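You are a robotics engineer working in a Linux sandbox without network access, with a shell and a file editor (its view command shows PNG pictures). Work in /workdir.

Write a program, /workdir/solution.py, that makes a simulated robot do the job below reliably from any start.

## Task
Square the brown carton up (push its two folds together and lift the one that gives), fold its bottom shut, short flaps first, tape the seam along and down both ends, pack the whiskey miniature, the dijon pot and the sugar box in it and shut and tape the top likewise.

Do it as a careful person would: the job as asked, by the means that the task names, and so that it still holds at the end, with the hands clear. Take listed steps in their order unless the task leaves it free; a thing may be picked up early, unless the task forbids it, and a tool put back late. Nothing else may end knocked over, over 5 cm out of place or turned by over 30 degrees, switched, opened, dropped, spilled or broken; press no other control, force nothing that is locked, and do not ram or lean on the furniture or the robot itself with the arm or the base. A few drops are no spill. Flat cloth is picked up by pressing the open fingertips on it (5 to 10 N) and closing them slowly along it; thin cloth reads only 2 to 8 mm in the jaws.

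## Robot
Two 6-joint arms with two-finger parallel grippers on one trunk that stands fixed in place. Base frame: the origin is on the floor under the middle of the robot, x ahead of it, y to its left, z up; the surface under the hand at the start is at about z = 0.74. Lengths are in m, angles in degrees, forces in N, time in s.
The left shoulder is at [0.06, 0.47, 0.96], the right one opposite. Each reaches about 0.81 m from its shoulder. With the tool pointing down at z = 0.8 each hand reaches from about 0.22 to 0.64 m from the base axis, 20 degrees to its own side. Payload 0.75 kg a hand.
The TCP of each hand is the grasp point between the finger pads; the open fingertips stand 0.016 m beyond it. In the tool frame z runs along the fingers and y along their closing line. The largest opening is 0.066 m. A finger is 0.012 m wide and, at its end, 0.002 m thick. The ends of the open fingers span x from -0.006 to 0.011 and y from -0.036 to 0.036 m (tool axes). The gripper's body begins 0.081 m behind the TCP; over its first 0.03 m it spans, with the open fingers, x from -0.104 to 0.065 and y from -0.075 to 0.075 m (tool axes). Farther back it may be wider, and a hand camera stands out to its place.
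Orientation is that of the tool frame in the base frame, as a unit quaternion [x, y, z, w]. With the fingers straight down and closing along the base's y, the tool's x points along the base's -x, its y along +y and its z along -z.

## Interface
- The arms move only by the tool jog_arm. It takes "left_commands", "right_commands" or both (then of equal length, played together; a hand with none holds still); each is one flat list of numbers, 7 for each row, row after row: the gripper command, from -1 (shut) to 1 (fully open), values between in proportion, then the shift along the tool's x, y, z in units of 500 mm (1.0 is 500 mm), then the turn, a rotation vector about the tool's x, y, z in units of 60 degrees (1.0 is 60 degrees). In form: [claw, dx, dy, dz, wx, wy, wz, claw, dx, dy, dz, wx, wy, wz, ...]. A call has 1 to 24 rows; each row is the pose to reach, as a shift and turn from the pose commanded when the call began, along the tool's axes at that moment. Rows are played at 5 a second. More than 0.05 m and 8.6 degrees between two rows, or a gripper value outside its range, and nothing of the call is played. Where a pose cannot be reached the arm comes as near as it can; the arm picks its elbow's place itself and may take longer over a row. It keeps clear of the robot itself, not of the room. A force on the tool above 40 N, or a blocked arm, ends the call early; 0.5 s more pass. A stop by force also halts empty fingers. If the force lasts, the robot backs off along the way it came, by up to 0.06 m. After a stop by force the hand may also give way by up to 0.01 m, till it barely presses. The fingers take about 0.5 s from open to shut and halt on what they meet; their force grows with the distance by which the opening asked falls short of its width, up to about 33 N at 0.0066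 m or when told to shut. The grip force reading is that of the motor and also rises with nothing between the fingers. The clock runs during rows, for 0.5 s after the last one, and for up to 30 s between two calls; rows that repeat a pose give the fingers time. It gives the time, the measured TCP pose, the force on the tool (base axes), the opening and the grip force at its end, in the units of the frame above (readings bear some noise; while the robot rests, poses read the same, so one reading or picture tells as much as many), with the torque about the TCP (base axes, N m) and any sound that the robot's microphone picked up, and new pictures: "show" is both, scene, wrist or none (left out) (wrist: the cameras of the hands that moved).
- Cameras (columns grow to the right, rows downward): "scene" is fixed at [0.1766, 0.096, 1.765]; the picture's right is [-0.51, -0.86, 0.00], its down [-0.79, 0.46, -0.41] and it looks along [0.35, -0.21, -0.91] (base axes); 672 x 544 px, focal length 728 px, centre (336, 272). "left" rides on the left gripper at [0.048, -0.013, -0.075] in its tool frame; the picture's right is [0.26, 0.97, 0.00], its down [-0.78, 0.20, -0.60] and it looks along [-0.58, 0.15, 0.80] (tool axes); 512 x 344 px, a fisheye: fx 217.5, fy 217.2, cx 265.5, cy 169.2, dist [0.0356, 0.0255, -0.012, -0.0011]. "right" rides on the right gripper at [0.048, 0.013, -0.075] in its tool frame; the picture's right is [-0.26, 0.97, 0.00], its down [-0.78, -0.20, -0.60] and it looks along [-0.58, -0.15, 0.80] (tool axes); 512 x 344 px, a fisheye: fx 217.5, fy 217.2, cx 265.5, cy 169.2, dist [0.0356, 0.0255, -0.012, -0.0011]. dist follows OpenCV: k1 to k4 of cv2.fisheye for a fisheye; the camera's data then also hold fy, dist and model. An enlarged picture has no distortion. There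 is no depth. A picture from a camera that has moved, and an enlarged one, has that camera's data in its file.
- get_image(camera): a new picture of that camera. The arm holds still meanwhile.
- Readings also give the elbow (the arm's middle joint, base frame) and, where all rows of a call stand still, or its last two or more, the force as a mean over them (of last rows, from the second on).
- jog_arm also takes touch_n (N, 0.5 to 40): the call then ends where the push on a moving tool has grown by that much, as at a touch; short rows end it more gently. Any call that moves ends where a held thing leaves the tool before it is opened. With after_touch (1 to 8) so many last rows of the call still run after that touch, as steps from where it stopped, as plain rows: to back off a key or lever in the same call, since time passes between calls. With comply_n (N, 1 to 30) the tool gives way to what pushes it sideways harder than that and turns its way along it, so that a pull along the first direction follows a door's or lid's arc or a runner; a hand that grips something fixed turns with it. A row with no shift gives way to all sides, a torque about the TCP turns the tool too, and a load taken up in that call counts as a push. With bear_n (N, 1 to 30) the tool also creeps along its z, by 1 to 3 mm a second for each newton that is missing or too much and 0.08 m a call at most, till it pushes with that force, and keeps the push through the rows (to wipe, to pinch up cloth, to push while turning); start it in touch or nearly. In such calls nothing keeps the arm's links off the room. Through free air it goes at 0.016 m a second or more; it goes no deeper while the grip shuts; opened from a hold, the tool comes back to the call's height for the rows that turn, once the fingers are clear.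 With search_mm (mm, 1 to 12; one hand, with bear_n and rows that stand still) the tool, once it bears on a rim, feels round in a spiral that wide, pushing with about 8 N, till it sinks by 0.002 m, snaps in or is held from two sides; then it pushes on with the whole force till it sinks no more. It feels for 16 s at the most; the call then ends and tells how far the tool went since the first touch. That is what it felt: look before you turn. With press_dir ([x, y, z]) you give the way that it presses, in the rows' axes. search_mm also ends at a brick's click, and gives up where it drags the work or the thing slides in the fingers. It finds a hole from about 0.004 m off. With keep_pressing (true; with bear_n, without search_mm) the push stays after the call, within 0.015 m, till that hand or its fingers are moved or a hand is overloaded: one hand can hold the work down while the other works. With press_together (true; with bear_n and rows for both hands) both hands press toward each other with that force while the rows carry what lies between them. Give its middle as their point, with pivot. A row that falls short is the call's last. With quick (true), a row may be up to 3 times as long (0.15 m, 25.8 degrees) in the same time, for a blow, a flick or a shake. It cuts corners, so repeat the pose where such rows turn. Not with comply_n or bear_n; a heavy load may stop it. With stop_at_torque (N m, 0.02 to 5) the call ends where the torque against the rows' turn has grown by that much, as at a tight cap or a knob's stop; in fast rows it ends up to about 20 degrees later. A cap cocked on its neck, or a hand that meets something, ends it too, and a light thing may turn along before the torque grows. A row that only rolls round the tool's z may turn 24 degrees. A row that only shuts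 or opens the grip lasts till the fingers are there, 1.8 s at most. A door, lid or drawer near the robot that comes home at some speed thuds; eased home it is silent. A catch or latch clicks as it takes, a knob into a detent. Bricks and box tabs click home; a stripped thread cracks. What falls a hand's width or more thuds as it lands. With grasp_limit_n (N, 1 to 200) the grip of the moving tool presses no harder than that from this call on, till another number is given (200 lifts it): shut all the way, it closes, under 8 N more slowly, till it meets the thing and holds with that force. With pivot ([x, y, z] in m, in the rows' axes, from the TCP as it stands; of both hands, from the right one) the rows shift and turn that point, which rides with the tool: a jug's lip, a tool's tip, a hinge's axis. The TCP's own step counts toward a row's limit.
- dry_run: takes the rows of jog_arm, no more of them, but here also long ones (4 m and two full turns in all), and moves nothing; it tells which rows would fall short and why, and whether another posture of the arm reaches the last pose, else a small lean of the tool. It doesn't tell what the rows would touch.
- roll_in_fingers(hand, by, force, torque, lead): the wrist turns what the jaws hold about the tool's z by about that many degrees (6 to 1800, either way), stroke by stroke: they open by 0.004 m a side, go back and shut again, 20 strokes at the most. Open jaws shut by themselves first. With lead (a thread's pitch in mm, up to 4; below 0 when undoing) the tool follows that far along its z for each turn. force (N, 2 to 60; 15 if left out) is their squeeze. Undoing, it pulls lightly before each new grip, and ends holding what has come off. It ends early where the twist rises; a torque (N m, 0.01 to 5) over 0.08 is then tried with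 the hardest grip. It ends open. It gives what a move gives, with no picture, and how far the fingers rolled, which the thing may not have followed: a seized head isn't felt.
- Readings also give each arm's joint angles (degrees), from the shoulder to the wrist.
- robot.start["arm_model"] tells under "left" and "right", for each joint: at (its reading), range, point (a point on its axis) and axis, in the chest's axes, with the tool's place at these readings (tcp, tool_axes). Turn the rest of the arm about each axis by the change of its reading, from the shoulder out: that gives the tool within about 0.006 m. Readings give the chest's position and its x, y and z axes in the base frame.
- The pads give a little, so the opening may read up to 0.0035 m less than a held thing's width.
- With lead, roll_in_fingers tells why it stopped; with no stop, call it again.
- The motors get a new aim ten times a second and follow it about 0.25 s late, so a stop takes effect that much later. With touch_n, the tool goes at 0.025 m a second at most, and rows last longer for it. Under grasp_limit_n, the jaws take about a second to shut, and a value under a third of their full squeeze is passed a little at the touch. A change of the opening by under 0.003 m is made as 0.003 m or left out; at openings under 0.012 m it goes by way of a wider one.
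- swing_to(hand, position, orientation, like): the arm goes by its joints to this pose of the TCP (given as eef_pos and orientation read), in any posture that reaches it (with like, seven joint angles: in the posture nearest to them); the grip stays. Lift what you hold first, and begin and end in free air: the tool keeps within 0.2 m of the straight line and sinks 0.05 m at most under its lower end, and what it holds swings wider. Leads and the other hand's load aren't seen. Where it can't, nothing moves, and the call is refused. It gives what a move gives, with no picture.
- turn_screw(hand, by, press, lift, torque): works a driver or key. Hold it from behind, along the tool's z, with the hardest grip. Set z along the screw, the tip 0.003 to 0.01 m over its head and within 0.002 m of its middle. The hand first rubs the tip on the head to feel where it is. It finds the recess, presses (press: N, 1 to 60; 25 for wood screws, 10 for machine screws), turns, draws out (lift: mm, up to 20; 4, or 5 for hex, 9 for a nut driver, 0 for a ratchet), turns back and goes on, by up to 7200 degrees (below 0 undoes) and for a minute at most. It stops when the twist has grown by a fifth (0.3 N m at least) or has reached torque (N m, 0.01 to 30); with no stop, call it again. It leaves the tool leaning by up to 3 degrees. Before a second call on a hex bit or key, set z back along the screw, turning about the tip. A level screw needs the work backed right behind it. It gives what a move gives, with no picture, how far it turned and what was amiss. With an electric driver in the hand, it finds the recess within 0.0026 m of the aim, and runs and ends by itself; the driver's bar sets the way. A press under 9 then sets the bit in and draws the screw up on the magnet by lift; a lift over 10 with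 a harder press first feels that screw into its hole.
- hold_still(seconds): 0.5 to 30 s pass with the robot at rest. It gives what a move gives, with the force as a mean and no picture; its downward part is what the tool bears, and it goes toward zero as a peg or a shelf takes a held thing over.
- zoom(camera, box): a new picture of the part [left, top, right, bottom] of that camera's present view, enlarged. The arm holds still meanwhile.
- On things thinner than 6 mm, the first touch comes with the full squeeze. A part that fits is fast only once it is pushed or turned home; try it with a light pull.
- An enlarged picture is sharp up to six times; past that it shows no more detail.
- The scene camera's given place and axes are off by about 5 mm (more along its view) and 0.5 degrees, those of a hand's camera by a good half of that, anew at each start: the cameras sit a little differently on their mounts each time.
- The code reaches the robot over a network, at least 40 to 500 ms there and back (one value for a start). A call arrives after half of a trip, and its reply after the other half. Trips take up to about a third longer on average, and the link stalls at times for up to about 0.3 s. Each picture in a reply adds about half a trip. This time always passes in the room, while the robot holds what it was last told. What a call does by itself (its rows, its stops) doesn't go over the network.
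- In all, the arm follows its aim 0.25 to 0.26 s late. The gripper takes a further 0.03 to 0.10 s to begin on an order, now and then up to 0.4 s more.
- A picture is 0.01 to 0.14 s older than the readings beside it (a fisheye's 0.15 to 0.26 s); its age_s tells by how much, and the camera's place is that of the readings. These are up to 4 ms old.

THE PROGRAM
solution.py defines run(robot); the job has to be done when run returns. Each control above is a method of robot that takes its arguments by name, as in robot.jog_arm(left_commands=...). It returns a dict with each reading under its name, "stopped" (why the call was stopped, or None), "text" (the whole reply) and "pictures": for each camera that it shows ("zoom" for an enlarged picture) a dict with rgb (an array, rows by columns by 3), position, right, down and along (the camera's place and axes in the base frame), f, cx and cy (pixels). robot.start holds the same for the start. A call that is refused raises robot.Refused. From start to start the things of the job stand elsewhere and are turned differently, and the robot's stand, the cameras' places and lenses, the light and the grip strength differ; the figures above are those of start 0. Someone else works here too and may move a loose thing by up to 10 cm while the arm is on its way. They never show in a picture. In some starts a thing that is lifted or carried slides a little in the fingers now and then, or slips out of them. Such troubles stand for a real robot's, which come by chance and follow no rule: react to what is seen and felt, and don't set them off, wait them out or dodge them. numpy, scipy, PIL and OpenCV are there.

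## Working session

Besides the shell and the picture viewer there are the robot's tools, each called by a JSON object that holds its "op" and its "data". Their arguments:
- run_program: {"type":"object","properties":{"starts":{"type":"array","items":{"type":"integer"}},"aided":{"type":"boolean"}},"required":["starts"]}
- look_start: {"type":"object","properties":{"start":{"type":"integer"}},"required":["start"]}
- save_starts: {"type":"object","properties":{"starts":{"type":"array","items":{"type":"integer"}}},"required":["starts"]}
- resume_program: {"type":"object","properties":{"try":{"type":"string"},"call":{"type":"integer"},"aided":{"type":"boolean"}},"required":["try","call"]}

Start 0 reads:
time_s: 0.0
left_eef_pos: [0.2705, 0.1043, 1.0653]
left_orientation: [0.0, 1.0, 0.005, -0.003]
left_force: [0.0, 0.5, -0.2]
left_torque: [0.01, 0.01, -0.01]
left_opening: 0.0661
left_gripper_force: 0.1
left_joint angles: [60.1, 13.0, 0.0, 72.0, 0.0, 95.7, 60.0]
left_elbow: [0.1222, 0.3611, 1.2389]
right_eef_pos: [0.3088, -0.1739, 1.1172]
right_orientation: [-0.001, 1.0, -0.004, -0.003]
right_force: [0.1, -0.1, 0.7]
right_torque: [0.0, -0.03, 0.01]
right_opening: 0.0661
right_gripper_force: 0.0
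right_joint angles: [50.0, 7.1, 0.0, 70.1, -0.1, 103.4, 49.8]
right_elbow: [0.122, -0.3962, 1.2498]
chest position: [0.0, 0.0002, 0.96]
chest axes: [[1.0, 0.0004, 0.0], [-0.0004, 1.0, 0.0], [0.0, 0.0, 1.0]]
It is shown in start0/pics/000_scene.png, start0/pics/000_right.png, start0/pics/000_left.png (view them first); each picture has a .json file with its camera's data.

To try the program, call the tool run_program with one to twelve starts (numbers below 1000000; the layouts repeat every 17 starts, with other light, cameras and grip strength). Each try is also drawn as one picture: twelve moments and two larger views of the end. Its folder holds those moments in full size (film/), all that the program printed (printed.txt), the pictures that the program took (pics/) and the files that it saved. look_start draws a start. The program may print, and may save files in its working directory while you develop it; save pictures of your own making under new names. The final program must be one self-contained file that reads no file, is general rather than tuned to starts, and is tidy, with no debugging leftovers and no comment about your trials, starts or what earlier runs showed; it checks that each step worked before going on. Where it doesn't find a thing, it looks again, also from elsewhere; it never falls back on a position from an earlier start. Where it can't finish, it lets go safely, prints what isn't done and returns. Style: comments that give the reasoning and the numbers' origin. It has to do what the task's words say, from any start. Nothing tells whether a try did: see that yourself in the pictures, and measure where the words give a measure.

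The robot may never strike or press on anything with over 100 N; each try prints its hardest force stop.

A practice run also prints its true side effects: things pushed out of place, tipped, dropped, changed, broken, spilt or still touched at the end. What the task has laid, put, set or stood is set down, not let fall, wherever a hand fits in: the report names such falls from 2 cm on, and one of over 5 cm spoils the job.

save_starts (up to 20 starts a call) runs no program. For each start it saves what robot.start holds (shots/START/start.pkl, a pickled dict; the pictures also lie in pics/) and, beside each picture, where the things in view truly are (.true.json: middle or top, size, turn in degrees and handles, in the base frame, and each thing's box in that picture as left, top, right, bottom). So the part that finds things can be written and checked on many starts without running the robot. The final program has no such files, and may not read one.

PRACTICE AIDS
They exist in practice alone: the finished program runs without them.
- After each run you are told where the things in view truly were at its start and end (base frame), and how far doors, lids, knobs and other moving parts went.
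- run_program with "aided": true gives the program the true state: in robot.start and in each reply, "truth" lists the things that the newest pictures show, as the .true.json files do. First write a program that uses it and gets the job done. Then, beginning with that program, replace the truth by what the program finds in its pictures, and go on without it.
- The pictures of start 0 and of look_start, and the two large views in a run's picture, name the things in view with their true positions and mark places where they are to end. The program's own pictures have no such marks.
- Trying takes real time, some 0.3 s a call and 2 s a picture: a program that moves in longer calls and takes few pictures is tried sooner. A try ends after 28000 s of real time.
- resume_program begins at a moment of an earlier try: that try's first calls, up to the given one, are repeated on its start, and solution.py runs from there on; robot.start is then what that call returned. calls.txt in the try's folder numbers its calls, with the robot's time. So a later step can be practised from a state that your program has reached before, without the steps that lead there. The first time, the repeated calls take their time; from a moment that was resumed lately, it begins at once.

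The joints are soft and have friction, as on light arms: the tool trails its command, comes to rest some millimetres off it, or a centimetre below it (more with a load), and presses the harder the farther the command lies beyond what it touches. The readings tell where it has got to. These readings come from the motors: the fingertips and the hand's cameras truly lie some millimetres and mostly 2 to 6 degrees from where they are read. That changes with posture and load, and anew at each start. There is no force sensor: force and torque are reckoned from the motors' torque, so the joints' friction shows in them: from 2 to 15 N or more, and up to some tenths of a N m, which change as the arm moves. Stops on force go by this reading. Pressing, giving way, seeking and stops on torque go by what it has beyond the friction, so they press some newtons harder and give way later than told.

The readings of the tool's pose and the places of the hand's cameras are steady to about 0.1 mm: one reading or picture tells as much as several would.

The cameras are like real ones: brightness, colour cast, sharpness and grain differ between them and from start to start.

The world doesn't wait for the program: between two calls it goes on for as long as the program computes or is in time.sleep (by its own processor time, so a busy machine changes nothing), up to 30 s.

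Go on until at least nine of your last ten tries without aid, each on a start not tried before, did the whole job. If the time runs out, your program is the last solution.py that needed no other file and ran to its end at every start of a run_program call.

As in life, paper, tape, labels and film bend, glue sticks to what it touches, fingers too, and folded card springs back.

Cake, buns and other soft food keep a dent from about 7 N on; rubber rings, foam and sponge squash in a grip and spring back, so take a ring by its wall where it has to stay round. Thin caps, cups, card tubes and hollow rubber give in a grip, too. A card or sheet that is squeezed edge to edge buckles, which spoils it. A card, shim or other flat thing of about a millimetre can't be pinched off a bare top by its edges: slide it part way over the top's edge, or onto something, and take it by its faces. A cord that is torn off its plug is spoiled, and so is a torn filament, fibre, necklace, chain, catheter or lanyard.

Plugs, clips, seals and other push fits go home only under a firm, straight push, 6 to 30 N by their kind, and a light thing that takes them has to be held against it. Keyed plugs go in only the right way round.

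```bash
cd /workdir; ls -laR . | head -50; nproc; free -g; python3 -V; pip list 2>/dev/null | head -50
```

```text
.:
total 16
drwxr-xr-x  4 agent agent 4096 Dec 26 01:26 .
drwxr-xr-x 22 root  root  4096 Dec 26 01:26 ..
drwxr-xr-x  2 agent agent 4096 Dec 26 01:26 pics
drwxr-xr-x  3 agent agent 4096 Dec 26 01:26 start0

./pics:
total 8
drwxr-xr-x 2 agent agent 4096 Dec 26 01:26 .
drwxr-xr-x 4 agent agent 4096 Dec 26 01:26 ..

./start0:
total 12
drwxr-xr-x 3 agent agent 4096 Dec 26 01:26 .
drwxr-xr-x 4 agent agent 4096 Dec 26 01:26 ..
drwxr-xr-x 2 agent agent 4096 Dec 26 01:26 pics

./start0/pics:
total 1128
drwxr-xr-x 2 agent agent   4096 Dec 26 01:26 .
drwxr-xr-x 3 agent agent   4096 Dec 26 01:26 ..
-rw-r--r-- 1 agent agent    273 Jan  1  1970 000_left.json
-rw-r--r-- 1 agent agent 263556 Jan  1  1970 000_left.png
-rw-r--r-- 1 agent agent    275 Jan  1  1970 000_right.json
-rw-r--r-- 1 agent agent 262034 Jan  1  1970 000_right.png
-rw-r--r-- 1 agent agent    195 Jan  1  1970 000_scene.json
-rw-r--r-- 1 agent agent 602724 Jan  1  1970 000_scene.png
2
               total        used        free      shared  buff/cache   available
Mem:               3           0           3           0           0           3
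Swap:              0           0           0
Python 3.13.15
```

View /workdir/start0/pics/000_scene.png

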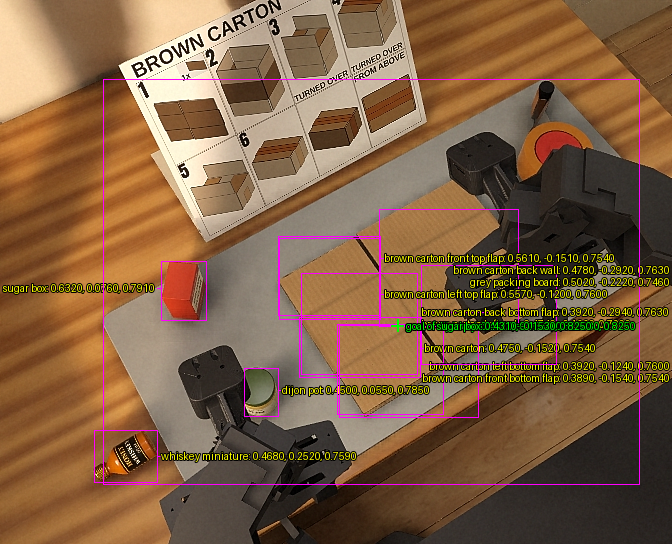

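View /workdir/start0/pics/000_right.png

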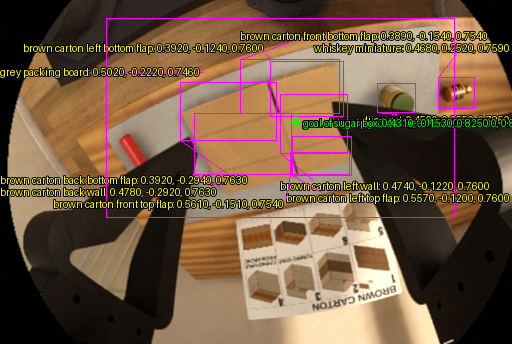

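View /workdir/start0/pics/000_left.png

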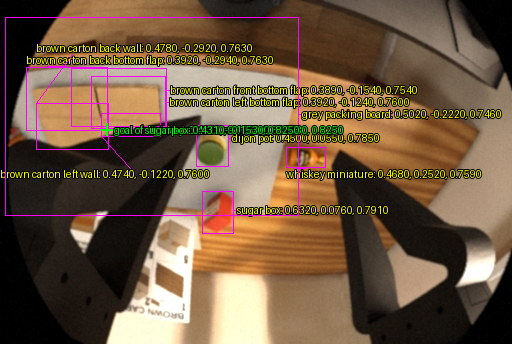

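{"op": "save_starts", "data": {"starts": [0,1,2,3,4,5,6,7,8,9,10,11,12,13,14,15,16]}}

```text
shots/0: start.pkl, pics/000_scene.true.json, pics/000_right.true.json, pics/000_left.true.json
shots/1: start.pkl, pics/000_scene.true.json, pics/000_right.true.json, pics/000_left.true.json
shots/2: start.pkl, pics/000_scene.true.json, pics/000_right.true.json, pics/000_left.true.json
shots/3: start.pkl, pics/000_scene.true.json, pics/000_right.true.json, pics/000_left.true.json
shots/4: start.pkl, pics/000_scene.true.json, pics/000_right.true.json, pics/000_left.true.json
shots/5: start.pkl, pics/000_scene.true.json, pics/000_right.true.json, pics/000_left.true.json
shots/6: start.pkl, pics/000_scene.true.json, pics/000_right.true.json, pics/000_left.true.json
shots/7: start.pkl, pics/000_scene.true.json, pics/000_right.true.json, pics/000_left.true.json
shots/8: start.pkl, pics/000_scene.true.json, pics/000_right.true.json, pics/000_left.true.json
shots/9: start.pkl, pics/000_scene.true.json, pics/000_right.true.json, pics/000_left.true.json
shots/10: start.pkl, pics/000_scene.true.json, pics/000_right.true.json, pics/000_left.true.json
shots/11: start.pkl, pics/000_scene.true.json, pics/000_right.true.json, pics/000_left.true.json
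shots/12: start.pkl, pics/000_scene.true.json, pics/000_right.true.json, pics/000_left.true.json
shots/13: start.pkl, pics/000_scene.true.json, pics/000_right.true.json, pics/000_left.true.json
shots/14: start.pkl, pics/000_scene.true.json, pics/000_right.true.json, pics/000_left.true.json
shots/15: start.pkl, pics/000_scene.true.json, pics/000_right.true.json, pics/000_left.true.json
shots/16: start.pkl, pics/000_scene.true.json, pics/000_right.true.json, pics/000_left.true.json
```

```bash
cd /workdir; cat start0/pics/*.json; python3 -c "
import numpy, scipy, cv2, PIL; print(numpy.__version__, scipy.__version__, cv2.__version__, PIL.__version__)"; python3 -c "import matplotlib; print(matplotlib.__version__)"; python3 -c "import mujoco"; df -h /workdir
```

```text
{"position": [0.2235, 0.0909, 1.1401], "right": [-0.2559, 0.9667, 0.012], "down": [0.7786, 0.1987, 0.5952], "along": [0.5729, 0.1617, -0.8035], "f": 217.5, "cx": 265.5, "cy": 169.2, "fy": 217.2, "dist": [0.0356, 0.0255, -0.012, -0.0011], "model": "fisheye", "age_s": 0.186}{"position": [0.2616, -0.1597, 1.1911], "right": [0.2532, 0.9673, -0.0099], "down": [0.7789, -0.1978, 0.595], "along": [0.5737, -0.1583, -0.8036], "f": 217.5, "cx": 265.5, "cy": 169.2, "fy": 217.2, "dist": [0.0356, 0.0255, -0.012, -0.0011], "model": "fisheye", "age_s": 0.24}{"position": [0.1766, 0.096, 1.765], "right": [-0.5078, -0.8615, 0.0], "down": [-0.7854, 0.463, -0.4107], "along": [0.3538, -0.2086, -0.9118], "f": 727.9, "cx": 336.0, "cy": 272.0, "age_s": 0.05}2.3.5 1.16.1 4.12.0 12.3.0
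Filesystem      Size  Used Avail Use% Mounted on
/dev/vda        252G  1.4G   80G   2% /Traceback (most recent call last):
  File "<string>", line 1, in <module>
    import matplotlib; print(matplotlib.__version__)
    ^^^^^^^^^^^^^^^^^
ModuleNotFoundError: No module named 'matplotlib'
```

```bash
cd /workdir; ls -R shots/0; python3 -c "
import pickle, json
d=pickle.load(open('shots/0/start.pkl','rb'))
for k,v in d.items():
    if k=='pictures':
        for c,p in v.items(): print(c,{a:(b if a!='rgb' else b.shape) for a,b in p.items()})
    else: print(k, v)
"; python3 -m json.tool shots/0/pics/000_scene.true.json | tr -d ' \n' | sed 's/{"name/\n{"name/g'
```

```text
shots/0:
pics
start.pkl

shots/0/pics:
000_left.json
000_left.png
000_left.true.json
000_right.json
000_right.png
000_right.true.json
000_scene.json
000_scene.png
000_scene.true.json
stopped None
text time_s: 0.0
left_eef_pos: [0.2705, 0.1043, 1.0653]
left_orientation: [0.0, 1.0, 0.005, -0.003]
left_force: [0.0, 0.5, -0.2]
left_torque: [0.01, 0.01, -0.01]
left_opening: 0.0661
left_gripper_force: 0.1
left_joint angles: [60.1, 13.0, 0.0, 72.0, 0.0, 95.7, 60.0]
left_elbow: [0.1222, 0.3611, 1.2389]
right_eef_pos: [0.3088, -0.1739, 1.1172]
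right_orientation: [-0.001, 1.0, -0.004, -0.003]
right_force: [0.1, -0.1, 0.7]
right_torque: [0.0, -0.03, 0.01]
right_opening: 0.0661
right_gripper_force: 0.0
right_joint angles: [50.0, 7.1, 0.0, 70.1, -0.1, 103.4, 49.8]
right_elbow: [0.122, -0.3962, 1.2498]
chest position: [0.0, 0.0002, 0.96]
chest axes: [[1.0, 0.0004, 0.0], [-0.0004, 1.0, 0.0], [0.0, 0.0, 1.0]]
time_s 0.0
left_eef_pos [0.2705, 0.1043, 1.0653]
left_orientation [0.0, 1.0, 0.005, -0.003]
left_force [0.0, 0.5, -0.2]
left_torque [0.01, 0.01, -0.01]
left_opening 0.0661
left_gripper_force 0.1
left_joint angles [60.1, 13.0, 0.0, 72.0, 0.0, 95.7, 60.0]
left_elbow [0.1222, 0.3611, 1.2389]
right_eef_pos [0.3088, -0.1739, 1.1172]
right_orientation [-0.001, 1.0, -0.004, -0.003]
right_force [0.1, -0.1, 0.7]
right_torque [0.0, -0.03, 0.01]
right_opening 0.0661
right_gripper_force 0.0
right_joint angles [50.0, 7.1, 0.0, 70.1, -0.1, 103.4, 49.8]
right_elbow [0.122, -0.3962, 1.2498]
chest position [0.0, 0.0002, 0.96]
chest axes [[1.0, 0.0004, 0.0], [-0.0004, 1.0, 0.0], [0.0, 0.0, 1.0]]
scene {'position': array([0.1766, 0.096 , 1.765 ]), 'right': array([-0.5078, -0.8615,  0.    ]), 'down': array([-0.7854,  0.463 , -0.4107]), 'along': array([ 0.3538, -0.2086, -0.9118]), 'f': 727.9, 'cx': 336.0, 'cy': 272.0, 'age_s': 0.05, 'rgb': (544, 672, 3)}
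right {'position': array([ 0.2616, -0.1597,  1.1911]), 'right': array([ 0.2532,  0.9673, -0.0099]), 'down': array([ 0.7789, -0.1978,  0.595 ]), 'along': array([ 0.5737, -0.1583, -0.8036]), 'f': 217.5, 'cx': 265.5, 'cy': 169.2, 'fy': 217.2, 'dist': array([ 0.0356,  0.0255, -0.012 , -0.0011]), 'model': 'fisheye', 'age_s': 0.24, 'rgb': (344, 512, 3)}
left {'position': array([0.2235, 0.0909, 1.1401]), 'right': array([-0.2559,  0.9667,  0.012 ]), 'down': array([0.7786, 0.1987, 0.5952]), 'along': array([ 0.5729,  0.1617, -0.8035]), 'f': 217.5, 'cx': 265.5, 'cy': 169.2, 'fy': 217.2, 'dist': array([ 0.0356,  0.0255, -0.012 , -0.0011]), 'model': 'fisheye', 'age_s': 0.186, 'rgb': (344, 512, 3)}
arm_model {'left': {'at': [60.07, 12.99, 0.0, 71.99, 0.02, 95.72, 59.97], 'range': [[-175.0, 175.0], [-104.0, 70.0], [0.0, 0.0], [2.0, 178.0], [-175.0, 175.0], [-105.0, 126.0], [-175.0, 175.0]], 'point': [[0.06, 0.47, -0.048], [0.06, 0.47, 0.0], [0.06, 0.47, 0.0], [0.1226, 0.3613, 0.2789], [0.222, 0.1886, 0.2964], [0.2717, 0.1023, 0.3052], [0.2711, 0.1034, 0.2004]], 'axis': [[0.0, 0.0, -1.0], [0.8666, 0.499, 0.0], [0.0, 0.0, 0.0], [0.8666, 0.499, 0.0], [-0.4971, 0.8633, -0.0874], [0.8666, 0.499, -0.0003], [0.0064, -0.0105, 0.9999]], 'slides': [False, False, False, False, False, False, False], 'tcp': [0.2705, 0.1044, 0.1054], 'tool_axes': [[-1.0, 0.0009, 0.0056], [0.001, 0.9999, 0.0105], [-0.0056, 0.0105, -0.9999]]}, 'right': {'at': [50.02, 7.12, 0.0, 70.08, -0.09, 103.43, 49.85], 'range': [[-175.0, 175.0], [-104.0, 70.0], [0.0, 0.0], [2.0, 178.0], [-175.0, 175.0], [-105.0, 126.0], [-175.0, 175.0]], 'point': [[0.06, -0.47, -0.0481], [0.06, -0.47, 0.0], [0.06, -0.47, 0.0], [0.1219, -0.3962, 0.2903], [0.2472, -0.2468, 0.3346], [0.3098, -0.172, 0.3567], [0.3092, -0.173, 0.252]], 'axis': [[0.0,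 0.0, 1.0], [-0.7663, 0.6425, 0.0], [0.0, 0.0, 0.0], [-0.7663, 0.6425, 0.0], [0.6265, 0.7473, 0.2214], [-0.7661, 0.6428, -0.0015], [-0.006, -0.0095, -0.9999]], 'slides': [False, False, False, False, False, False, False], 'tcp': [0.3087, -0.1739, 0.157], 'tool_axes': [[-1.0, -0.0019, 0.0053], [-0.002, 1.0, -0.0095], [-0.0052, -0.0095, -0.9999]]}}
{"time_s":0.0,"things":[
{"name":"browncarton","centre":[0.475,-0.152,0.754],"size":[0.2,0.101,0.004],"yaw":-89.0,"tilt":0,"foot_top_z":[0.752,0.755],"box":[299,317,420,377]},
{"name":"whiskeyminiature","centre":[0.468,0.252,0.759],"size":[0.04,0.04,0.08],"yaw":3.0,"tilt":91,"foot_top_z":[0.736,0.783],"box":[94,430,157,482]},
{"name":"browncartoninside","top":[0.431,-0.153,0.825],"size":[0.188,0.128],"yaw":-89.0},
{"name":"dijonpot","centre":[0.45,0.055,0.785],"size":[0.052,0.052,0.066],"yaw":-140.0,"tilt":0,"foot_top_z":[0.752,0.818],"box":[244,368,278,416]},
{"name":"sugarbox","centre":[0.632,0.076,0.791],"size":[0.056,0.04,0.078],"yaw":144.0,"tilt":0,"foot_top_z":[0.752,0.83],"box":[161,261,206,320]},
{"name":"browncartonleftbottomflap","centre":[0.392,-0.124,0.76],"handles":[[0.365,-0.147,0.761]],"moves":"turns","axis":[0.02,-1.0,0.03],"pivot":[0.428,-0.123,0.76],"now":0.0,"shut_open":[90.0,0.0],"box":[337,324,443,414]},
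{"name":"browncartonfrontbottomflap","centre":[0.389,-0.154,0.754],"handles":[[0.361,-0.122,0.754]],"moves":"turns","axis":[-0.02,1.0,0.0],"pivot":[0.424,-0.153,0.754],"now":0.0,"shut_open":[90.0,0.0],"box":[339,325,478,417]},
{"name":"browncartonbackbottomflap","centre":[0.392,-0.294,0.763],"handles":[[0.365,-0.327,0.763]],"moves":"turns","axis":[0.02,-1.0,0.0],"pivot":[0.427,-0.293,0.763],"now":0.0,"shut_open":[90.0,0.0],"box":[421,265,556,364]},
{"name":"browncartonleftwall","centre":[0.474,-0.122,0.76],"moves":"turns","axis":[-1.0,-0.02,0.0],"pivot":[0.476,-0.192,0.761],"now":2.0,"shut_open":[90.0,0.0],"box":[301,273,417,374]},
{"name":"browncartonbackwall","centre":[0.478,-0.292,0.763],"moves":"turns","axis":[-1.0,-0.02,0.0],"pivot":[0.48,-0.392,0.761],"now":178.0,"shut_open":[90.0,0.0],"box":[379,209,518,326]},
{"name":"greypackingboard","centre":[0.502,-0.222,0.746],"size":[0.84,0.37,0.012],"yaw":-89.0,"tilt":0,"foot_top_z":[0.74,0.752],"box":[103,79,639,484]},
{"name":"browncartonlefttopflap","centre":[0.557,-0.12,0.76],"handles":[[0.584,-0.12,0.76]],"moves":"turns","axis":[-0.02,1.0,-0.03],"pivot":[0.521,-0.121,0.76],"now":0.0,"shut_open":[90.0,0.0],"box":[279,238,380,319]},
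{"name":"browncartonfronttopflap","centre":[0.561,-0.151,0.754],"handles":[[0.589,-0.15,0.754]],"moves":"turns","axis":[0.02,-1.0,0.0],"pivot":[0.526,-0.151,0.754],"now":0.0,"shut_open":[90.0,0.0],"box":[278,236,380,315]}]}
```

```bash
cd /workdir; mkdir -p v; python3 -c "
from PIL import Image
import pickle
for g in range(0,17,6):
    W=Image.new('RGB',(672*3,544*2))
    for i in range(6):
        if g+i>16: break
        d=pickle.load(open(f'shots/{g+i}/start.pkl','rb'))
        W.paste(Image.fromarray(d['pictures']['scene']['rgb']),(672*(i%3),544*(i//3)))
    W.save(f'v/m{g}.png')
"
```

```text
(no output)
```

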